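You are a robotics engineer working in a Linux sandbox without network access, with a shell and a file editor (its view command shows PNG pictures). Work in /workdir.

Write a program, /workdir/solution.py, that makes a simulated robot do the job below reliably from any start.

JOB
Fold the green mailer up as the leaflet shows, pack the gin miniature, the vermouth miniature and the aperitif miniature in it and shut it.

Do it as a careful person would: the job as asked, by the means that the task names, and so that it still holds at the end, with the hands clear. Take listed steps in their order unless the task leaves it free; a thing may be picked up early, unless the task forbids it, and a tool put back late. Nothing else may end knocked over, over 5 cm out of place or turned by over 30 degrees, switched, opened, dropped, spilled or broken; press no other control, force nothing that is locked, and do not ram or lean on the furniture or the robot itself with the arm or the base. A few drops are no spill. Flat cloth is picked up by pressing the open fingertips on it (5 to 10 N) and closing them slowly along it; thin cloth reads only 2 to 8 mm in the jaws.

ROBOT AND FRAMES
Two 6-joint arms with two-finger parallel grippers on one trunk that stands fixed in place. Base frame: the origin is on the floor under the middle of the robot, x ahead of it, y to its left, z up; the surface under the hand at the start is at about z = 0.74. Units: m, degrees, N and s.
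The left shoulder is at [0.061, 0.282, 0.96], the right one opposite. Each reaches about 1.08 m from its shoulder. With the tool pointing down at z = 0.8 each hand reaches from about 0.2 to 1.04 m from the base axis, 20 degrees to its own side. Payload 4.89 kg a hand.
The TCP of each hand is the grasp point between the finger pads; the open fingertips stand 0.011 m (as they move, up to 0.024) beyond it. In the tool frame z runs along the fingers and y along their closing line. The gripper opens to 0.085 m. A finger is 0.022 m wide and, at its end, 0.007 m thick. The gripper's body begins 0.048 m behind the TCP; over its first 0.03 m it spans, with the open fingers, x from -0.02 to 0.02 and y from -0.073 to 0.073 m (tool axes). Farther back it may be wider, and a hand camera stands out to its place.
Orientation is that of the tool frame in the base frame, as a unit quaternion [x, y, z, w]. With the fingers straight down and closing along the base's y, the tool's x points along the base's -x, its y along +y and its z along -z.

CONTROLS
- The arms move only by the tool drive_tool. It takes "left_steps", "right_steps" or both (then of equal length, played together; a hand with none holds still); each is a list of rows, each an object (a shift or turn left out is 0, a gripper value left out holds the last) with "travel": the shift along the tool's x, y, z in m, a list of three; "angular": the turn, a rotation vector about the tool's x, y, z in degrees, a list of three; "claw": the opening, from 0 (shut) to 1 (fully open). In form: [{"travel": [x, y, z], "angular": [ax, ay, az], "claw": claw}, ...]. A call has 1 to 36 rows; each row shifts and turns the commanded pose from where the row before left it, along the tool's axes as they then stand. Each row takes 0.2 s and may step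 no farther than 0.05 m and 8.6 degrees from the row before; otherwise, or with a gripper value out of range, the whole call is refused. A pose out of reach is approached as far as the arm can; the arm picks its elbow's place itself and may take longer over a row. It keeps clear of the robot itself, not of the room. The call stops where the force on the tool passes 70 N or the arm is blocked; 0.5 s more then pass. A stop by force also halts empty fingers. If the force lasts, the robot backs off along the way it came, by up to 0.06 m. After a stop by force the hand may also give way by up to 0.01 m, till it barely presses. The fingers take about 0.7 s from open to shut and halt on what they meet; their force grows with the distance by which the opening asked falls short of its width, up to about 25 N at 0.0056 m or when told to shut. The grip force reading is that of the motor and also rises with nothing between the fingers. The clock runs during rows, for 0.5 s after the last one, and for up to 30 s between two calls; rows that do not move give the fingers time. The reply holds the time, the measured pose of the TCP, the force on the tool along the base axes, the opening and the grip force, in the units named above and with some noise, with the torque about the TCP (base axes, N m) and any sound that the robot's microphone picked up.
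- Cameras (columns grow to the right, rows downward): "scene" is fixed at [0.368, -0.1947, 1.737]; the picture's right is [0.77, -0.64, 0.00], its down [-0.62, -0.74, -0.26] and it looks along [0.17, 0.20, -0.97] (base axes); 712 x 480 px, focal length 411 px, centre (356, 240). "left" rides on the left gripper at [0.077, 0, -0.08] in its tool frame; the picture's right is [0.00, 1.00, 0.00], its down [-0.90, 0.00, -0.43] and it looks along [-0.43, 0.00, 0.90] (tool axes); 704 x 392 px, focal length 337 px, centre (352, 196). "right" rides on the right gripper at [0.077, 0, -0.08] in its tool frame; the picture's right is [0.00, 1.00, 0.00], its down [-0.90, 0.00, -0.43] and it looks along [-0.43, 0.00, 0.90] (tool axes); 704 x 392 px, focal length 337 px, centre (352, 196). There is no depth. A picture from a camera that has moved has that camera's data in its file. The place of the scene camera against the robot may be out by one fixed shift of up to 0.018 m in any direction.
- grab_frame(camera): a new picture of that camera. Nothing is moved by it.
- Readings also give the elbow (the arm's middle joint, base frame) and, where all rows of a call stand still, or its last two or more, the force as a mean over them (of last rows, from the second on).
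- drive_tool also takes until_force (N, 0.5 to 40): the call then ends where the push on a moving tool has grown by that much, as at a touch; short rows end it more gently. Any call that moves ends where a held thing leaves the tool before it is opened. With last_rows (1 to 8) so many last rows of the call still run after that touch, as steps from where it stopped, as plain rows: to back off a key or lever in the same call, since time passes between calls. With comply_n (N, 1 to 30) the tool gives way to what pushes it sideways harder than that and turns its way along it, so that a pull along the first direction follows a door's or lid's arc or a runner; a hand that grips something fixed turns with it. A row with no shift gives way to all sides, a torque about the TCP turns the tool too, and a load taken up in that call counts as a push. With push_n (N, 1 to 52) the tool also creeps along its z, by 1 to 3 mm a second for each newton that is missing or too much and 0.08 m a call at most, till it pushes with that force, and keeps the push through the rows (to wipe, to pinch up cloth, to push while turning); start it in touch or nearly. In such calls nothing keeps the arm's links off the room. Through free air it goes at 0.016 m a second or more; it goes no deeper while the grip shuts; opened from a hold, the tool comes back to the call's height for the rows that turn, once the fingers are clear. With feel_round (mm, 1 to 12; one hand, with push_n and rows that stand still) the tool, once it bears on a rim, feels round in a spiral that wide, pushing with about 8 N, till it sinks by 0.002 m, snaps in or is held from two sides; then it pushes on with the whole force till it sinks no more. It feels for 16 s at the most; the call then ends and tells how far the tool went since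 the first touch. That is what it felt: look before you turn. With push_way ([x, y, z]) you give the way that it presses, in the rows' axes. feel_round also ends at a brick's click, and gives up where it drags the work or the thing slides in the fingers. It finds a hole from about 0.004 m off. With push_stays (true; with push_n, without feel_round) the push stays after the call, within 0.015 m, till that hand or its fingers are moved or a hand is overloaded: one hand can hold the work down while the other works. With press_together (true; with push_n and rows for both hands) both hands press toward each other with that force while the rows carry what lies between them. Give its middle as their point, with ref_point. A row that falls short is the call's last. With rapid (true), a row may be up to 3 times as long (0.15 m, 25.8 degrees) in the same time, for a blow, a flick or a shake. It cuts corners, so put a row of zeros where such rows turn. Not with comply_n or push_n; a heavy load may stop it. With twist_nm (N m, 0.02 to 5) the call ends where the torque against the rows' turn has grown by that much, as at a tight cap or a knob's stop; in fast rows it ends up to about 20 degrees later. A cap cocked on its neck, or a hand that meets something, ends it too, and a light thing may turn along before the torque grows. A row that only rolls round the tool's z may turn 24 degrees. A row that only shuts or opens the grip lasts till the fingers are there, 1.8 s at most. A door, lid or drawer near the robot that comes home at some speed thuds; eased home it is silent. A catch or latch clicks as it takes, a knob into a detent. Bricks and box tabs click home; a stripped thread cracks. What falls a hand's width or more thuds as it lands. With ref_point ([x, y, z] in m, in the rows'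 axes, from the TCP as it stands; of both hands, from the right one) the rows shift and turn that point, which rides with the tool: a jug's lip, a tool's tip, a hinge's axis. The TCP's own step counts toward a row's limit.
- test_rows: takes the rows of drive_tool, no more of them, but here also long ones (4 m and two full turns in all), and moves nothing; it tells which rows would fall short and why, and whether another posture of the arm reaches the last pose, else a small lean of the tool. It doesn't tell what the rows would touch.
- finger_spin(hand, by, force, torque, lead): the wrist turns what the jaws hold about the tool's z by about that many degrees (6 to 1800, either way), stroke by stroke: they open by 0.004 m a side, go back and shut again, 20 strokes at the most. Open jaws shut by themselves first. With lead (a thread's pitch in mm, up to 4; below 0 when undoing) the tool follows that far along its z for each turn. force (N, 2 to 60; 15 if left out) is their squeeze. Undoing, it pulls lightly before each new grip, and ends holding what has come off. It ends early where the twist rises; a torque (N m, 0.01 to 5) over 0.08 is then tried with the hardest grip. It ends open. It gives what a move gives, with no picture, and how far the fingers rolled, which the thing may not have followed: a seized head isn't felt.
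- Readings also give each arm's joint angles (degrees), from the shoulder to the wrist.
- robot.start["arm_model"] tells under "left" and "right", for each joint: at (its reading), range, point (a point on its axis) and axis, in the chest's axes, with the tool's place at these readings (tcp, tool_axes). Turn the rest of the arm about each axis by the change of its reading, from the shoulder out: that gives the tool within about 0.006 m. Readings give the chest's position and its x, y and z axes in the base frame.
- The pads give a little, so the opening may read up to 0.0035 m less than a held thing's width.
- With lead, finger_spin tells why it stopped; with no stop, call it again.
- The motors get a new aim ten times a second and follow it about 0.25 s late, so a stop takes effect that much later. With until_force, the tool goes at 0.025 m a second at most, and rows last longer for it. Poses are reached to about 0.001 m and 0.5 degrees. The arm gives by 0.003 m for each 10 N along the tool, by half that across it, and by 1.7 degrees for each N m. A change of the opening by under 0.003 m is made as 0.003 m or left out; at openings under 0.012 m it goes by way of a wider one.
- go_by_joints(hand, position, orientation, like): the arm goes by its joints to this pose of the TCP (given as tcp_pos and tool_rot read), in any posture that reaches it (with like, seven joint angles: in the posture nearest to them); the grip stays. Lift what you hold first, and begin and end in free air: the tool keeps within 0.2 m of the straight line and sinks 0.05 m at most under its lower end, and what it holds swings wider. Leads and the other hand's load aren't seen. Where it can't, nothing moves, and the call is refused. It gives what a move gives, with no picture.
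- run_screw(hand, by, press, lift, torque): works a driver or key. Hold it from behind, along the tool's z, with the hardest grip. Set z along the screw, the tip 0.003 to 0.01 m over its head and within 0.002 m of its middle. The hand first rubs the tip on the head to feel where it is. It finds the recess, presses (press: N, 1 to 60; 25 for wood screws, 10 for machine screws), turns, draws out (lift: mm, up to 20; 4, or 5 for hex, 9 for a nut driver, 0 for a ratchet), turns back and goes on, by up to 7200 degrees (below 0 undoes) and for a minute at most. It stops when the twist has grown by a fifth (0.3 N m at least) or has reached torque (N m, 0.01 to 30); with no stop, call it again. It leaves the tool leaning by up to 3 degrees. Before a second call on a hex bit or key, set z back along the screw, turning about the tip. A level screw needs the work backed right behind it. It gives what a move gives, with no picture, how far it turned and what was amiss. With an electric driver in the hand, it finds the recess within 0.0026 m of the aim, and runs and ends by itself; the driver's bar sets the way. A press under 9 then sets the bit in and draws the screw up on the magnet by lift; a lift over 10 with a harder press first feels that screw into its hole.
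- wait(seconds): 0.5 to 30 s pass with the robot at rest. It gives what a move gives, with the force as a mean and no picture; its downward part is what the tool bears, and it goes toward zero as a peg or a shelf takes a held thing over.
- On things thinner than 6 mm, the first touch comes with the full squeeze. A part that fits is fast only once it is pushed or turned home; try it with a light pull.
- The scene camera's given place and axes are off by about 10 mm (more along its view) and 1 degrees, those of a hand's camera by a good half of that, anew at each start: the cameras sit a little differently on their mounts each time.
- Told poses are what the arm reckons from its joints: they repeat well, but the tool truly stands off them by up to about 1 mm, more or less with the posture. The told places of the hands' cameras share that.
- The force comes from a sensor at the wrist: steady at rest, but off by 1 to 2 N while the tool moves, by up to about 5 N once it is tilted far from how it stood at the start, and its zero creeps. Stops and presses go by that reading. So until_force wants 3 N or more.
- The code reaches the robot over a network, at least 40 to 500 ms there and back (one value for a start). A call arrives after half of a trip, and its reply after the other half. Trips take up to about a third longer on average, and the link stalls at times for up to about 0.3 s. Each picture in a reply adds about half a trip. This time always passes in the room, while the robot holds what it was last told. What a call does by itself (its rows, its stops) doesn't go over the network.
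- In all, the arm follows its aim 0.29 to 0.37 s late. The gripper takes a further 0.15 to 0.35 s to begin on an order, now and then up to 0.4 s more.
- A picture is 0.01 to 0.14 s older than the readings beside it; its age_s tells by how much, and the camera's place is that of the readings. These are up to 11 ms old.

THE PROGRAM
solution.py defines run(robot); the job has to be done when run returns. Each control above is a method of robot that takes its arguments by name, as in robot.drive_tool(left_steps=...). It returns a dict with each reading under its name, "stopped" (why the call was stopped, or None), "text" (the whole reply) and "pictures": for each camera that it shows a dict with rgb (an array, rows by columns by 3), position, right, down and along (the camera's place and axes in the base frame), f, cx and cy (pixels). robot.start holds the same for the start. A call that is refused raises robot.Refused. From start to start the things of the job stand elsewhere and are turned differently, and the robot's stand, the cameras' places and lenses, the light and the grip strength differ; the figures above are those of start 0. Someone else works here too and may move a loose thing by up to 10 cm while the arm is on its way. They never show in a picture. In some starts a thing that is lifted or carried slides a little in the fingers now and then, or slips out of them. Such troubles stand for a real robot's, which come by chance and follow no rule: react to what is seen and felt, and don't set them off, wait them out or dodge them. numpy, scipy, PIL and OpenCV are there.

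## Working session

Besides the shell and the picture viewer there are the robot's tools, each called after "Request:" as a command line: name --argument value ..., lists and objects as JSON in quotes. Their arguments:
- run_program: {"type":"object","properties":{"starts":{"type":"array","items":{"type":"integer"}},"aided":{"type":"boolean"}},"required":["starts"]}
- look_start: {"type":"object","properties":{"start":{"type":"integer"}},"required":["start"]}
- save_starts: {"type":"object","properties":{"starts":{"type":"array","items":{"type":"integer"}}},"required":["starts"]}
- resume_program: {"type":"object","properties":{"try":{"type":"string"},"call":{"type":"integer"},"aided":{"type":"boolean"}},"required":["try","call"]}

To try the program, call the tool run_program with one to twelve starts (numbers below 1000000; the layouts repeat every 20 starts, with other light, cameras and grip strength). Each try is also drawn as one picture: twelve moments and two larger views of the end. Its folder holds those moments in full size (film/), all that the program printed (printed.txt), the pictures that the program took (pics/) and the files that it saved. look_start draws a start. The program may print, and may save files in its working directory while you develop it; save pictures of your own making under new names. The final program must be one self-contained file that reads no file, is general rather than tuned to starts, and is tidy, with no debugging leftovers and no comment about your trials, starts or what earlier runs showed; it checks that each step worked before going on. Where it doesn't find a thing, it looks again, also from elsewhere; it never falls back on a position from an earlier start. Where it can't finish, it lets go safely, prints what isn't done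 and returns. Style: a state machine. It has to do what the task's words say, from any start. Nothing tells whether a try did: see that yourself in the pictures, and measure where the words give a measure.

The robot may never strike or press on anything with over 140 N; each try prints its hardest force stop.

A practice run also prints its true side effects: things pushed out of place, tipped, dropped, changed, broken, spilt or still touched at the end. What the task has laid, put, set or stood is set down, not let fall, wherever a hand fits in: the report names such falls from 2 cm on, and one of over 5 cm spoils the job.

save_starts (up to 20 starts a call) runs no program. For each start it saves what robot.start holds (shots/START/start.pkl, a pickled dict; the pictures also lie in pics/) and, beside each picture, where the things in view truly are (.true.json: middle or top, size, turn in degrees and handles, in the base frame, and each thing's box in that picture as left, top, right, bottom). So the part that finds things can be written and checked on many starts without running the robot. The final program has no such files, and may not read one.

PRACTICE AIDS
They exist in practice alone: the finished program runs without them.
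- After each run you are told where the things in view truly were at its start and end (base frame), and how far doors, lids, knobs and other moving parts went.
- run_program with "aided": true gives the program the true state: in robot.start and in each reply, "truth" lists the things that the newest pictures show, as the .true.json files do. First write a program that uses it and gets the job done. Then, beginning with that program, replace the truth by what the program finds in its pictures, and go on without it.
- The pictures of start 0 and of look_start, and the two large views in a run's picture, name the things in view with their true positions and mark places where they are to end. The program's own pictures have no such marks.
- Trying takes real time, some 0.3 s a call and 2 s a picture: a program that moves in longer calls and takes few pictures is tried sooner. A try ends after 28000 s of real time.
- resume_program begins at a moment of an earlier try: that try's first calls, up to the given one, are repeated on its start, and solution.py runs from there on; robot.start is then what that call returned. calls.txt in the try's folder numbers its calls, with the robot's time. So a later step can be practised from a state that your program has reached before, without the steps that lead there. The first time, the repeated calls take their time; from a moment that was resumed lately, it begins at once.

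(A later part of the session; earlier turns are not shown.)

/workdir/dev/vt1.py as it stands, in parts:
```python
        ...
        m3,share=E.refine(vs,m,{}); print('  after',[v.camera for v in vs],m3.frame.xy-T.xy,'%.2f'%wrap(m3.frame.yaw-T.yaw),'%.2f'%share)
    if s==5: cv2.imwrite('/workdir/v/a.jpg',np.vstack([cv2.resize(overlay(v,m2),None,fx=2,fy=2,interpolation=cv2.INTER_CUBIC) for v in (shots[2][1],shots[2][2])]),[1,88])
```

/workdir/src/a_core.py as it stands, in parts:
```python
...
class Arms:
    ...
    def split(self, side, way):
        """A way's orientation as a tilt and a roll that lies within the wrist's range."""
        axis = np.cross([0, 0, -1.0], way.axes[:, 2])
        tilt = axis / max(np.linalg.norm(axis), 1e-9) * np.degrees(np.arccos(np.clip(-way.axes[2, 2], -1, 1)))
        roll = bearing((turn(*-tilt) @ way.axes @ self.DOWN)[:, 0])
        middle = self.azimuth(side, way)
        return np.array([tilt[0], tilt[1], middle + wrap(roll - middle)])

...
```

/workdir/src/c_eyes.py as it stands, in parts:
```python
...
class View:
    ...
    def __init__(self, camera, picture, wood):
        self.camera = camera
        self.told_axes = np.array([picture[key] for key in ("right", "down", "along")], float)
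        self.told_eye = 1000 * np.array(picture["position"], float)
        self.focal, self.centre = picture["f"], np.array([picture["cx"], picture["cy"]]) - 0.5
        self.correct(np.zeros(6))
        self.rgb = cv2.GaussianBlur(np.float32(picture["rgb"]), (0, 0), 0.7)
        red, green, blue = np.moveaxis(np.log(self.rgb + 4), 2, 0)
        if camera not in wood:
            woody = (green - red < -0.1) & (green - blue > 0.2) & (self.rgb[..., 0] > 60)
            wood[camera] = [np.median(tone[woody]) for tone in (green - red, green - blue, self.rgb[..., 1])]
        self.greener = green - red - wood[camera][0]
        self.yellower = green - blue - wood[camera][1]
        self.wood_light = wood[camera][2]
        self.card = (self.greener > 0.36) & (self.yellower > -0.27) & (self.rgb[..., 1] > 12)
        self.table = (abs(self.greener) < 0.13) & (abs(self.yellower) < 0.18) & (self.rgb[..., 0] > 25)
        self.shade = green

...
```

Request:
run_program --starts '[102,103,104,105,106,107]'

```text
start 102: the program ran to its end; ended at 1021 s after 420 calls; force stops 0; side effects: none; picture: runs/093_start102/film.png
truly, at the start (base frame, m): green mailer middle [0.417, 0.079, 0.741], turned -77.0 degrees; gin miniature middle [0.483, 0.323, 0.75], turned -100.0 degrees; green mailer inside top [0.421, 0.08, 0.743], turned -77.0 degrees; vermouth miniature middle [0.692, 0.32, 0.75], turned 95.0 degrees; aperitif miniature middle [0.599, -0.225, 0.75], turned 140.0 degrees; green mailer right inner wall middle [0.461, -0.114, 0.741], turned to 0.0 degrees (shut 90.0, open 0.0); green mailer right wall top middle [0.453, -0.079, 0.741], turned to 0.0 degrees (shut 90.0, open 0.0); green mailer right back ear middle [0.531, -0.015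, 0.741], turned to 0.0 degrees (shut 90.0, open 0.0); green mailer right outer wall middle [0.445, -0.044, 0.741], turned to -0.0 degrees (shut 90.0, open 0.0); green mailer left lid wing middle [0.572, 0.222, 0.741], turned to 0.0 degrees (shut 90.0, open 0.0); green mailer right lid wing middle [0.618, 0.015, 0.741], turned to 0.0 degrees (shut 90.0, open 0.0); copper tray middle [0.495, 0.545, 0.751], turned -90.0 degrees; green mailer left back ear middle [0.48, 0.212, 0.741], turned to 0.0 degrees (shut 90.0, open 0.0); green mailer right front ear middle [0.355, -0.054, 0.741], turned to -0.0 degrees (shut 90.0, open 0.0); green mailer left inner wall middle [0.374, 0.271, 0.741], turned to 0.0 degrees (shut 90.0, open 0.0); green mailer back wall middle [0.507, 0.099, 0.741], turned to -0.0 degrees (shut 90.0, open 0.0)
truly, at the end (base frame, m): green mailer right wall top middle [0.497, -0.089, 0.807], turned to 88.6 degrees (shut 90.0, open 0.0); green mailer left wall top middle [0.486, 0.091, 0.807], turned to 88.5 degrees (shut 90.0, open 0.0); green mailer right outer wall middle [0.497, -0.092, 0.774], turned to 89.6 degrees (shut 90.0, open 0.0); green mailer left outer wall middle [0.486, 0.094, 0.774], turned to 89.6 degrees (shut 90.0, open 0.0); green mailer right lid wing middle [0.497, -0.08, 0.78], turned to 92.1 degrees (shut 90.0, open 0.0); green mailer right inner wall middle [0.497, -0.085, 0.775], turned to 90.8 degrees (shut 90.0, open 0.0); green mailer left lid wing middle [0.487, 0.083, 0.78], turned to 90.7 degrees (shut 90.0, open 0.0); green mailer left inner wall middle [0.486, 0.087, 0.775], turned to 90.9 degrees (shut 90.0, open 0.0); green mailer lid middle [0.492, 0.001, 0.804], turned to 91.5 degrees (shut 90.0, open 0.0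); green mailer front wall middle [0.432, -0.003, 0.774], turned to 89.6 degrees (shut 90.0, open 0.0); green mailer back wall middle [0.55, 0.005, 0.774], turned to 90.8 degrees (shut 90.0, open 0.0); copper tray middle [0.495, 0.545, 0.751], turned -90.0 degrees
truly, parts that move: green mailer right inner wall turns from 90 (shut) to 0 (open) degrees: 0 at the start, 0 to 109.7 on the way, 90.8 at the end; green mailer right wall top turns from 90 (shut) to 0 (open) degrees: 0 at the start, -0.1 to 99.1 on the way, 88.6 at the end; green mailer right back ear turns from 90 (shut) to 0 (open) degrees: 0 at the start, -25.6 to 160.1 on the way, 89.5 at the end; green mailer right outer wall turns from 90 (shut) to 0 (open) degrees: -0 at the start, -0 to 90.3 on the way, 89.6 at the end; green mailer left lid wing turns from 90 (shut) to 0 (open) degrees: 0 at the start, 0 to 171.1 on the way, 90.7 at the end; green mailer right lid wing turns from 90 (shut) to 0 (open) degrees: 0 at the start, 0 to 172 on the way, 92.1 at the end; green mailer left back ear turns from 90 (shut) to 0 (open) degrees: 0 at the start, -25.6 to 160.3 on the way, 89.5 at the end; green mailer right front ear turns from 90 (shut) to 0 (open) degrees: -0 at the start, -27.8 to 161.9 on the way, 89.5 at the end
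Setback while raising the front and back walls: the card's edge slipped off the finger
Setback while folding the wings in: the mailer may have been moved
The mailer is folded, packed and shut.

start 103: the program ran to its end; ended at 843 s after 386 calls; force stops 0; side effects: none; picture: runs/093_start103/film.png
truly, at the start (base frame, m): green mailer middle [0.505, -0.021, 0.742], turned -110.0 degrees; gin miniature middle [0.519, 0.224, 0.752], turned -88.0 degrees; green mailer inside top [0.509, -0.022, 0.743], turned -110.0 degrees; vermouth miniature middle [0.743, 0.168, 0.75], turned -28.0 degrees; aperitif miniature middle [0.635, -0.398, 0.75], turned 66.0 degrees; green mailer right back ear middle [0.55, -0.161, 0.742], turned to -0.0 degrees (shut 90.0, open 0.0); green mailer right wall top middle [0.45, -0.173, 0.742], turned to -0.0 degrees (shut 90.0, open 0.0); green mailer right inner wall middle [0.438, -0.206, 0.742], turned to -0.0 degrees (shut 90.0, open 0.0); green mailer right outer wall middle [0.462, -0.139, 0.742], turned to -0.0 degrees (shut 90.0, open 0.0); green mailer right lid wing middle [0.64, -0.183, 0.742], turned to -0.0 degrees (shut 90.0, open 0.0); green mailer back wall middle [0.591, -0.052, 0.742], turned to -0.0 degrees (shut 90.0, open 0.0); green mailer right front ear middle [0.381, -0.099, 0.741], turned to 0.0 degrees (shut 90.0, open 0.0); green mailer lid middle [0.676, -0.083, 0.742], turned to 0.0 degrees (shut 90.0, open 0.0); green mailer left inner wall middle [0.573, 0.164, 0.742], turned to -0.0 degrees (shut 90.0, open 0.0); green mailer left wall top middle [0.561, 0.131, 0.742], turned to -0.0 degrees (shut 90.0, open 0.0); green mailer left front ear middle [0.46, 0.119, 0.741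], turned to -0.0 degrees (shut 90.0, open 0.0)
truly, at the end (base frame, m): green mailer right wall top middle [0.56, -0.087, 0.807], turned to 89.9 degrees (shut 90.0, open 0.0); green mailer left wall top middle [0.557, 0.093, 0.807], turned to 87.6 degrees (shut 90.0, open 0.0); green mailer right outer wall middle [0.56, -0.091, 0.774], turned to 89.6 degrees (shut 90.0, open 0.0); green mailer right lid wing middle [0.561, -0.079, 0.78], turned to 90.4 degrees (shut 90.0, open 0.0); green mailer left outer wall middle [0.557, 0.097, 0.774], turned to 89.6 degrees (shut 90.0, open 0.0); green mailer right inner wall middle [0.56, -0.083, 0.775], turned to 89.4 degrees (shut 90.0, open 0.0); green mailer left lid wing middle [0.558, 0.085, 0.78], turned to 90.1 degrees (shut 90.0, open 0.0); green mailer left inner wall middle [0.557, 0.089, 0.775], turned to 91.7 degrees (shut 90.0, open 0.0); copper tray middle [0.595, 0.445, 0.751], turned -90.0 degrees; green mailer lid middle [0.559, 0.003, 0.804], turned to 91.5 degrees (shut 90.0, open 0.0); green mailer front wall middle [0.499, 0.002, 0.774], turned to 89.6 degrees (shut 90.0, open 0.0); green mailer tuck flap middle [0.502, 0.002, 0.773], turned to 88.1 degrees (shut 90.0, open 0.0); green mailer back wall middle [0.617, 0.004, 0.774], turned to 90.8 degrees (shut 90.0, open 0.0)
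truly, parts that move: green mailer right back ear turns from 90 (shut) to 0 (open) degrees: -0 at the start, -27.2 to 158.3 on the way, 89.5 at the end; green mailer right wall top turns from 90 (shut) to 0 (open) degrees: -0 at the start, -0 to 98.5 on the way, 89.9 at the end; green mailer right inner wall turns from 90 (shut) to 0 (open) degrees: -0 at the start, -0 to 99.5 on the way, 89.4 at the end; green mailer right outer wall turns from 90 (shut) to 0 (open) degrees: -0 at the start, -0 to 90.4 on the way, 89.6 at the end; green mailer right lid wing turns from 90 (shut) to 0 (open) degrees: -0 at the start, -0 to 172 on the way, 90.4 at the end; green mailer back wall turns from 90 (shut) to 0 (open) degrees: -0 at the start, -0 to 147.4 on the way, 90.8 at the end; green mailer right front ear turns from 90 (shut) to 0 (open) degrees: 0 at the start, -29 to 165.5 on the way, 89.5 at the end; green mailer lid turns from 90 (shut) to 0 (open) degrees: 0 at the start, -4.1 to 91.5 on the way, 91.5 at the end
The mailer is folded, packed and shut.

start 104: the program ran to its end; ended at 926 s after 416 calls; force stops 0; side effects: none; picture: runs/093_start104/film.png
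truly, at the start (base frame, m): green mailer middle [0.572, 0.037, 0.742], turned 39.0 degrees; gin miniature middle [0.445, 0.37, 0.75], turned 98.0 degrees; green mailer inside top [0.57, 0.04, 0.743], turned 39.0 degrees; vermouth miniature middle [0.657, 0.295, 0.75], turned 10.0 degrees; aperitif miniature middle [0.556, -0.213, 0.75], turned 114.0 degrees; green mailer left front ear middle [0.538, -0.107, 0.742], turned to -0.0 degrees (shut 90.0, open 0.0); copper tray middle [0.545, 0.595, 0.751], turned -90.0 degrees; green mailer front wall middle [0.629, -0.034, 0.742], turned to -0.0 degrees (shut 90.0, open 0.0); green mailer right lid wing middle [0.54, 0.245, 0.742], turned to -0.0 degrees (shut 90.0, open 0.0); green mailer left outer wall middle [0.474, -0.043, 0.742], turned to 0.0 degrees (shut 90.0, open 0.0); green mailer left wall top middle [0.446, -0.065, 0.742], turned to -0.0 degrees (shut 90.0, open 0.0); green mailer left inner wall middle [0.419, -0.087, 0.742], turned to -0.0 degrees (shut 90.0, open 0.0); green mailer right front ear middle [0.719, 0.04, 0.742], turned to -0.0 degrees (shut 90.0, open 0.0); green mailer right back ear middle [0.606, 0.18, 0.742], turned to -0.0 degrees (shut 90.0, open 0.0); green mailer tuck flap middle [0.404, 0.245, 0.741], turned to 0.0 degrees (shut 90.0, open 0.0); green mailer left back ear middle [0.425, 0.034, 0.742], turned to -0.0 degrees (shut 90.0, open 0.0)
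truly, at the end (base frame, m): green mailer right wall top middle [0.523, -0.088, 0.807], turned to 88.8 degrees (shut 90.0, open 0.0); green mailer left wall top middle [0.514, 0.092, 0.807], turned to 87.6 degrees (shut 90.0, open 0.0); green mailer right outer wall middle [0.523, -0.091, 0.774], turned to 89.6 degrees (shut 90.0, open 0.0); green mailer left outer wall middle [0.513, 0.095, 0.774], turned to 89.6 degrees (shut 90.0, open 0.0); green mailer right lid wing middle [0.523, -0.079, 0.78], turned to 90.9 degrees (shut 90.0, open 0.0); green mailer right inner wall middle [0.523, -0.084, 0.775], turned to 90.6 degrees (shut 90.0, open 0.0); green mailer left lid wing middle [0.515, 0.084, 0.78], turned to 90.4 degrees (shut 90.0, open 0.0); green mailer left inner wall middle [0.514, 0.088, 0.775], turned to 91.8 degrees (shut 90.0, open 0.0); green mailer lid middle [0.519, 0.002, 0.804], turned to 91.5 degrees (shut 90.0, open 0.0); green mailer front wall middle [0.459, -0.001, 0.774], turned to 89.6 degrees (shut 90.0, open 0.0); green mailer back wall middle [0.577, 0.005, 0.774], turned to 90.8 degrees (shut 90.0, open 0.0); copper tray middle [0.545, 0.595, 0.751], turned -90.0 degrees; mailer leaflet middle [0.898, 0.156, 0.873], turned -79.0 degrees
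truly, parts that move: green mailer left front ear turns from 90 (shut) to 0 (open) degrees: -0 at the start, -27.8 to 163.7 on the way, 89.5 at the end; green mailer front wall turns from 90 (shut) to 0 (open) degrees: -0 at the start, -0 to 148.4 on the way, 89.6 at the end; green mailer right lid wing turns from 90 (shut) to 0 (open) degrees: -0 at the start, -0 to 172 on the way, 90.9 at the end; green mailer left outer wall turns from 90 (shut) to 0 (open) degrees: 0 at the start, -0.1 to 90.4 on the way, 89.6 at the end; green mailer left wall top turns from 90 (shut) to 0 (open) degrees: -0 at the start, -0 to 99.5 on the way, 87.6 at the end; green mailer left inner wall turns from 90 (shut) to 0 (open) degrees: -0 at the start, -0 to 108.8 on the way, 91.8 at the end; green mailer right front ear turns from 90 (shut) to 0 (open) degrees: -0 at the start, -27.8 to 162.7 on the way, 89.5 at the end; green mailer right back ear turns from 90 (shut) to 0 (open) degrees: -0 at the start, -24.5 to 160.9 on the way, 89.5 at the end
Setback while laying the blank square: the vermouth miniature does not lie as expected
Setback while laying the blank square: the vermouth miniature does not lie as expected
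The mailer is folded, packed and shut.

start 105: the program ran to its end; ended at 848 s after 365 calls; force stops 0; side effects: none; picture: runs/093_start105/film.png
truly, at the start (base frame, m): green mailer middle [0.582, 0.004, 0.741], turned -102.0 degrees; gin miniature middle [0.496, 0.274, 0.75], turned -17.0 degrees; green mailer inside top [0.586, 0.003, 0.743], turned -102.0 degrees; vermouth miniature middle [0.692, 0.24, 0.75], turned 105.0 degrees; aperitif miniature middle [0.79, -0.258, 0.75], turned -114.0 degrees; green mailer left inner wall middle [0.623, 0.196, 0.741], turned to -0.0 degrees (shut 90.0, open 0.0); green mailer right inner wall middle [0.541, -0.189, 0.741], turned to 0.0 degrees (shut 90.0, open 0.0); green mailer right back ear middle [0.646, -0.129, 0.741], turned to 0.0 degrees (shut 90.0, open 0.0); green mailer right wall top middle [0.548, -0.155, 0.741], turned to 0.0 degrees (shut 90.0, open 0.0); green mailer left wall top middle [0.616, 0.162, 0.742], turned to -0.0 degrees (shut 90.0, open 0.0); green mailer right lid wing middle [0.738, -0.138, 0.741], turned to 0.0 degrees (shut 90.0, open 0.0); copper tray middle [0.595, 0.495, 0.751], turned -90.0 degrees; green mailer right outer wall middle [0.556, -0.12, 0.741], turned to 0.0 degrees (shut 90.0, open 0.0); green mailer left outer wall middle [0.608, 0.127, 0.742], turned to 0.0 degrees (shut 90.0, open 0.0); green mailer left back ear middle [0.694, 0.099, 0.741], turned to 0.0 degrees (shut 90.0, open 0.0); green mailer left front ear middle [0.518, 0.136, 0.742], turned to -0.0 degrees (shut 90.0, open 0.0)
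truly, at the end (base frame, m): green mailer right wall top middle [0.575, -0.085, 0.807], turned to 89.9 degrees (shut 90.0, open 0.0); green mailer left wall top middle [0.564, 0.095, 0.807], turned to 87.7 degrees (shut 90.0, open 0.0); green mailer right outer wall middle [0.575, -0.088, 0.774], turned to 89.6 degrees (shut 90.0, open 0.0); green mailer left outer wall middle [0.563, 0.098, 0.774], turned to 89.6 degrees (shut 90.0, open 0.0); green mailer right lid wing middle [0.576, -0.076, 0.78], turned to 90.5 degrees (shut 90.0, open 0.0); green mailer right inner wall middle [0.575, -0.081, 0.775], turned to 89.4 degrees (shut 90.0, open 0.0); green mailer left lid wing middle [0.565, 0.087, 0.78], turned to 90.2 degrees (shut 90.0, open 0.0); green mailer left inner wall middle [0.564, 0.091, 0.775], turned to 91.7 degrees (shut 90.0, open 0.0); green mailer lid middle [0.57, 0.005, 0.804], turned to 91.5 degrees (shut 90.0, open 0.0); green mailer front wall middle [0.51, 0.001, 0.774], turned to 89.6 degrees (shut 90.0, open 0.0); green mailer tuck flap middle [0.513, 0.002, 0.773], turned to 88.1 degrees (shut 90.0, open 0.0); green mailer back wall middle [0.628, 0.009, 0.774], turned to 90.8 degrees (shut 90.0, open 0.0); copper tray middle [0.595, 0.495, 0.751], turned -90.0 degrees
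truly, parts that move: green mailer left inner wall turns from 90 (shut) to 0 (open) degrees: -0 at the start, -0 to 109.9 on the way, 91.7 at the end; green mailer right inner wall turns from 90 (shut) to 0 (open) degrees: 0 at the start, 0 to 110.7 on the way, 89.4 at the end; green mailer right back ear turns from 90 (shut) to 0 (open) degrees: 0 at the start, -25.2 to 159.1 on the way, 89.5 at the end; green mailer right wall top turns from 90 (shut) to 0 (open) degrees: 0 at the start, 0 to 98.9 on the way, 89.9 at the end; green mailer left wall top turns from 90 (shut) to 0 (open) degrees: -0 at the start, -0 to 99.4 on the way, 87.7 at the end; green mailer right lid wing turns from 90 (shut) to 0 (open) degrees: 0 at the start, 0 to 171.4 on the way, 90.5 at the end; green mailer right outer wall turns from 90 (shut) to 0 (open) degrees: 0 at the start, 0 to 90.4 on the way, 89.6 at the end; green mailer left outer wall turns from 90 (shut) to 0 (open) degrees: 0 at the start, -0.1 to 90.4 on the way, 89.6 at the end
The mailer is folded, packed and shut.

start 106: the program ran to its end; ended at 843 s after 385 calls; force stops 0; side effects: none; picture: runs/093_start106/film.png
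truly, at the start (base frame, m): green mailer middle [0.376, 0.091, 0.742], turned -92.0 degrees; gin miniature middle [0.466, 0.321, 0.751], turned 108.0 degrees; green mailer inside top [0.38, 0.09, 0.743], turned -92.0 degrees; vermouth miniature middle [0.626, 0.256, 0.75], turned 167.0 degrees; aperitif miniature middle [0.677, -0.292, 0.75], turned 174.0 degrees; mailer leaflet middle [0.871, -0.036, 0.873], turned -96.0 degrees; green mailer right lid wing middle [0.554, -0.021, 0.741], turned to 0.0 degrees (shut 90.0, open 0.0); green mailer left back ear middle [0.469, 0.204, 0.741], turned to 0.0 degrees (shut 90.0, open 0.0); green mailer left inner wall middle [0.381, 0.288, 0.742], turned to 0.0 degrees (shut 90.0, open 0.0); green mailer left lid wing middle [0.561, 0.191, 0.741], turned to -0.0 degrees (shut 90.0, open 0.0); green mailer left wall top middle [0.38, 0.252, 0.742], turned to -0.0 degrees (shut 90.0, open 0.0); green mailer right back ear middle [0.462, -0.028, 0.742], turned to 0.0 degrees (shut 90.0, open 0.0); green mailer left outer wall middle [0.379, 0.217, 0.742], turned to 0.0 degrees (shut 90.0, open 0.0); copper tray middle [0.495, 0.545, 0.751], turned -90.0 degrees; green mailer tuck flap middle [0.643, 0.083, 0.741], turned to -0.0 degrees (shut 90.0, open 0.0); green mailer lid middle [0.557, 0.085, 0.741], turned to -0.0 degrees (shut 90.0, open 0.0)
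truly, at the end (base frame, m): green mailer left wall top middle [0.458, 0.09, 0.807], turned to 89.3 degrees (shut 90.0, open 0.0); green mailer right wall top middle [0.465, -0.09, 0.807], turned to 89.9 degrees (shut 90.0, open 0.0); green mailer left outer wall middle [0.458, 0.094, 0.774], turned to 89.6 degrees (shut 90.0, open 0.0); green mailer right outer wall middle [0.465, -0.093, 0.774], turned to 89.6 degrees (shut 90.0, open 0.0); green mailer left lid wing middle [0.46, 0.082, 0.78], turned to 90.4 degrees (shut 90.0, open 0.0); green mailer right lid wing middle [0.466, -0.082, 0.78], turned to 90.1 degrees (shut 90.0, open 0.0); green mailer left inner wall middle [0.458, 0.087, 0.775], turned to 90.0 degrees (shut 90.0, open 0.0); green mailer right inner wall middle [0.465, -0.086, 0.775], turned to 89.5 degrees (shut 90.0, open 0.0); green mailer lid middle [0.462, 0.0, 0.804], turned to 91.5 degrees (shut 90.0, open 0.0); green mailer back wall middle [0.52, 0.003, 0.774], turned to 90.8 degrees (shut 90.0, open 0.0); green mailer front wall middle [0.403, -0.002, 0.774], turned to 89.6 degrees (shut 90.0, open 0.0); copper tray middle [0.495, 0.545, 0.751], turned -90.0 degrees
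truly, parts that move: green mailer right lid wing turns from 90 (shut) to 0 (open) degrees: 0 at the start, 0 to 171.3 on the way, 90.1 at the end; green mailer left back ear turns from 90 (shut) to 0 (open) degrees: 0 at the start, -27.8 to 160.8 on the way, 89.5 at the end; green mailer left inner wall turns from 90 (shut) to 0 (open) degrees: 0 at the start, 0 to 109.9 on the way, 90 at the end; green mailer left lid wing turns from 90 (shut) to 0 (open) degrees: -0 at the start, -0 to 172 on the way, 90.4 at the end; green mailer left wall top turns from 90 (shut) to 0 (open) degrees: -0 at the start, -0 to 99.3 on the way, 89.3 at the end; green mailer right back ear turns from 90 (shut) to 0 (open) degrees: 0 at the start, -27.8 to 159 on the way, 89.5 at the end; green mailer left outer wall turns from 90 (shut) to 0 (open) degrees: 0 at the start, -0.1 to 90.4 on the way, 89.6 at the end; green mailer tuck flap turns from 90 (shut) to 0 (open) degrees: -0 at the start, -0 to 108.6 on the way, 88.1 at the end
The mailer is folded, packed and shut.

start 107: the program ran to its end; ended at 777 s after 348 calls; force stops 0; side effects: none; picture: runs/093_start107/film.png
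truly, at the start (base frame, m): green mailer middle [0.495, -0.011, 0.741], turned -80.0 degrees; gin miniature middle [0.49, 0.281, 0.75], turned 144.0 degrees; green mailer inside top [0.499, -0.011, 0.743], turned -80.0 degrees; vermouth miniature middle [0.733, 0.264, 0.75], turned 19.0 degrees; aperitif miniature middle [0.593, -0.362, 0.75], turned -90.0 degrees; green mailer right back ear middle [0.605, -0.11, 0.741], turned to 0.0 degrees (shut 90.0, open 0.0); green mailer right inner wall middle [0.53, -0.205, 0.741], turned to 0.0 degrees (shut 90.0, open 0.0); green mailer right wall top middle [0.524, -0.171, 0.741], turned to 0.0 degrees (shut 90.0, open 0.0); green mailer right outer wall middle [0.518, -0.135, 0.741], turned to -0.0 degrees (shut 90.0, open 0.0); green mailer right lid wing middle [0.693, -0.084, 0.741], turned to 0.0 degrees (shut 90.0, open 0.0); green mailer left inner wall middle [0.461, 0.183, 0.741], turned to 0.0 degrees (shut 90.0, open 0.0); green mailer left wall top middle [0.467, 0.148, 0.741], turned to 0.0 degrees (shut 90.0, open 0.0); green mailer left back ear middle [0.564, 0.119, 0.741], turned to 0.0 degrees (shut 90.0, open 0.0); green mailer left outer wall middle [0.473, 0.113, 0.741], turned to -0.0 degrees (shut 90.0, open 0.0); green mailer right front ear middle [0.427, -0.142, 0.741], turned to -0.0 degrees (shut 90.0, open 0.0); green mailer back wall middle [0.586, 0.005, 0.741], turned to -0.0 degrees (shut 90.0, open 0.0)
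truly, at the end (base frame, m): green mailer right wall top middle [0.564, -0.085, 0.806], turned to 93.4 degrees (shut 90.0, open 0.0); green mailer left wall top middle [0.552, 0.095, 0.807], turned to 89.0 degrees (shut 90.0, open 0.0); green mailer right outer wall middle [0.564, -0.089, 0.774], turned to 89.6 degrees (shut 90.0, open 0.0); green mailer left outer wall middle [0.552, 0.098, 0.774], turned to 89.6 degrees (shut 90.0, open 0.0); green mailer right lid wing middle [0.564, -0.077, 0.78], turned to 89.6 degrees (shut 90.0, open 0.0); green mailer right inner wall middle [0.563, -0.082, 0.774], turned to 85.9 degrees (shut 90.0, open 0.0); green mailer left lid wing middle [0.554, 0.086, 0.78], turned to 90.3 degrees (shut 90.0, open 0.0); green mailer left inner wall middle [0.553, 0.091, 0.775], turned to 90.3 degrees (shut 90.0, open 0.0); green mailer lid middle [0.559, 0.005, 0.804], turned to 91.5 degrees (shut 90.0, open 0.0); green mailer front wall middle [0.499, 0.001, 0.774], turned to 89.6 degrees (shut 90.0, open 0.0); green mailer back wall middle [0.616, 0.008, 0.774], turned to 90.8 degrees (shut 90.0, open 0.0); copper tray middle [0.595, 0.495, 0.751], turned -90.0 degrees
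truly, parts that move: green mailer right back ear turns from 90 (shut) to 0 (open) degrees: 0 at the start, -26.9 to 159.8 on the way, 89.5 at the end; green mailer right inner wall turns from 90 (shut) to 0 (open) degrees: 0 at the start, 0 to 109.7 on the way, 85.9 at the end; green mailer right wall top turns from 90 (shut) to 0 (open) degrees: 0 at the start, 0 to 99.3 on the way, 93.4 at the end; green mailer right outer wall turns from 90 (shut) to 0 (open) degrees: -0 at the start, -0 to 90.4 on the way, 89.6 at the end; green mailer right lid wing turns from 90 (shut) to 0 (open) degrees: 0 at the start, 0 to 170.7 on the way, 89.6 at the end; green mailer left inner wall turns from 90 (shut) to 0 (open) degrees: 0 at the start, 0 to 99.5 on the way, 90.3 at the end; green mailer left wall top turns from 90 (shut) to 0 (open) degrees: 0 at the start, 0 to 99.4 on the way, 89 at the end; green mailer left back ear turns from 90 (shut) to 0 (open) degrees: 0 at the start, -26.9 to 159.9 on the way, 89.5 at the end
The mailer is folded, packed and shut.
```

```bash
cd /workdir; ls runs/093_start102/pics | tail -12 | tr '\n' ' '; cat > dev/ends.py <<'E'
"""dev/ends.py batch...: contact sheet of the packed box (before the wings) and of the end"""
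import sys,glob,json,cv2,numpy as np
exec(''.join(open(f).read() for f in sorted(glob.glob('/workdir/src/[a-c]_*.py'))))
cols=[]
for d in sum((sorted(glob.glob(f'/workdir/runs/{b}_*')) for b in sys.argv[1:]),[]):
    S=sorted(glob.glob(d+'/pics/*_scene.png'),key=lambda p:int(p.split('/')[-1].split('_')[0])); col=[]
    def load(p):
        j=json.load(open(p[:-4]+'.json')); im=cv2.imread(p); return j,im
    j,im=load(S[-1]); g=im.astype(int); ax=np.array([j[k] for k in('right','down','along')]); eye=np.array(j['position'])
    px=lambda P:(lambda l:j['f']*l[:2]/l[2]+[j['cx'],j['cy']])(ax@(np.array(P)-eye))
    card=(g[...,1]>g[...,2]*1.15)&(g[...,1]>g[...,0]*1.05); card=cv2.blur(np.float32(card),(41,41))
    c=max((px([x,y,.78]) for x in np.arange(.44,.68,.01) for y in np.arange(-.06,.06,.01)),key=lambda c:card[int(np.clip(c[1],0,479)),int(np.clip(c[0],0,711))])
    w=int(.36*j['f']/np.linalg.norm(eye-[.55,0,.78]))
    for p in (S[-3],S[-1]):
        t=cv2.resize(cv2.getRectSubPix(load(p)[1],(w,w),tuple(map(float,c))),(200,200),interpolation=cv2.INTER_CUBIC); col.append(np.uint8(np.clip(t*1.4,0,255)))
    cv2.putText(col[0],d.split('start')[1],(3,16),0,.6,(0,255,255),2); cols.append(np.vstack(col))
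while len(cols)%6 and len(cols)>6: cols.append(cols[0]*0)
cv2.imwrite('/workdir/v/a.jpg',np.vstack([np.hstack(cols[k:k+6]) for k in range(0,len(cols),6)]))
E
python3 dev/ends.py 090 093
```

```text
437_left.json 437_left.png 438_right.json 438_right.png 440_scene.json 440_scene.png 463_scene.json 463_scene.png 464_left.json 464_left.png 465_right.json 465_right.png 
```

View /workdir/v/a.jpg

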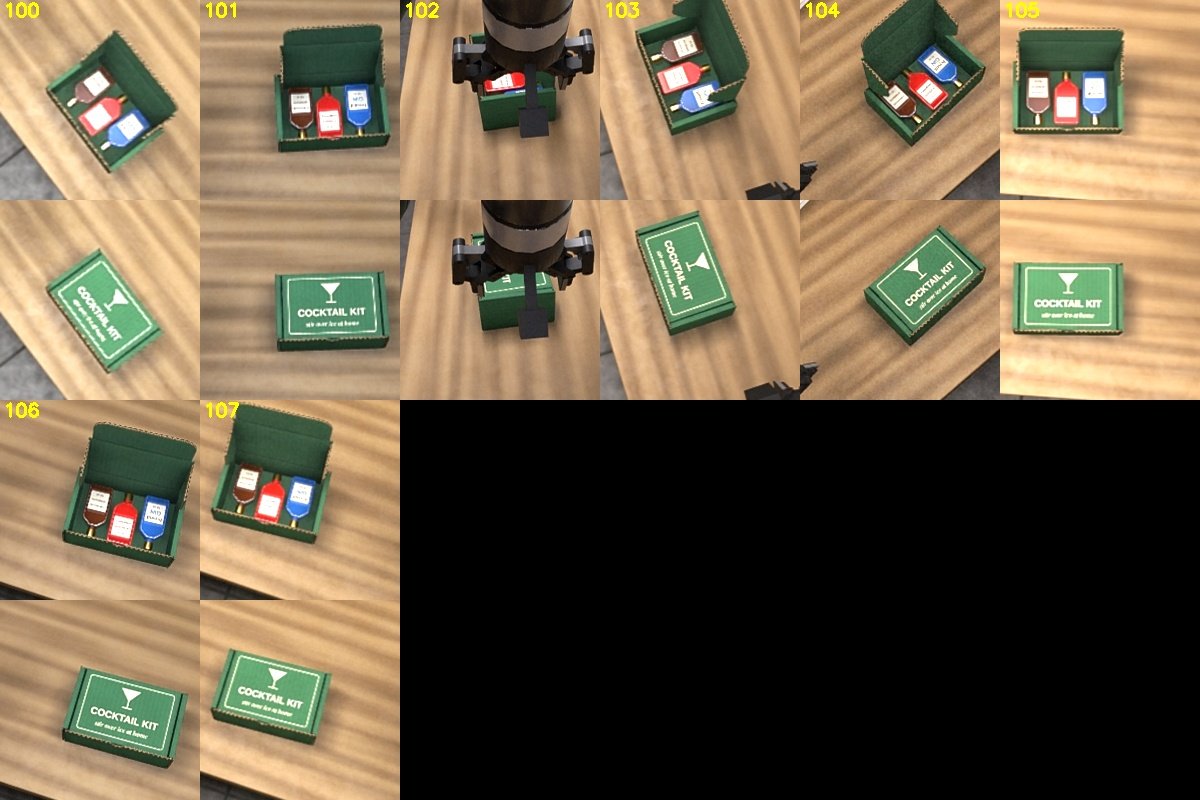

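```bash
cd /workdir; cat runs/093_start102/pics/463_scene.json | tr -d ' \n' | cut -c1-300; echo; ls runs/093_start102/pics | grep png | tail -32 | tr '\n' ' '; python3 - <<'E'
import cv2,glob,numpy as np
d='/workdir/runs/093_start102/pics/'
L=sorted(glob.glob(d+'*_left.png')); R=sorted(glob.glob(d+'*_right.png'))
I=[cv2.imread(p)[20:320,170:530] for p in (L[-2],R[-2],R[-1])]
cv2.imwrite('/workdir/v/a.jpg',np.uint8(np.clip(np.hstack(I)*1.5,0,255)))
E
```

```text
{"position":[0.4417,-0.7,1.3293],"right":[0.993,-0.1178,0.0],"down":[-0.0673,-0.5679,-0.8204],"along":[0.0966,0.8147,-0.5718],"f":627.5,"cx":356.0,"cy":240.0,"age_s":0.094}

319_scene.png 343_scene.png 344_left.png 345_right.png 348_left.png 364_scene.png 365_left.png 366_right.png 369_left.png 386_scene.png 387_left.png 388_right.png 391_right.png 404_scene.png 405_left.png 406_right.png 408_scene.png 414_scene.png 415_left.png 416_right.png 418_scene.png 425_scene.png 426_left.png 427_right.png 429_scene.png 436_scene.png 437_left.png 438_right.png 440_scene.png 463_scene.png 464_left.png 465_right.png 
```

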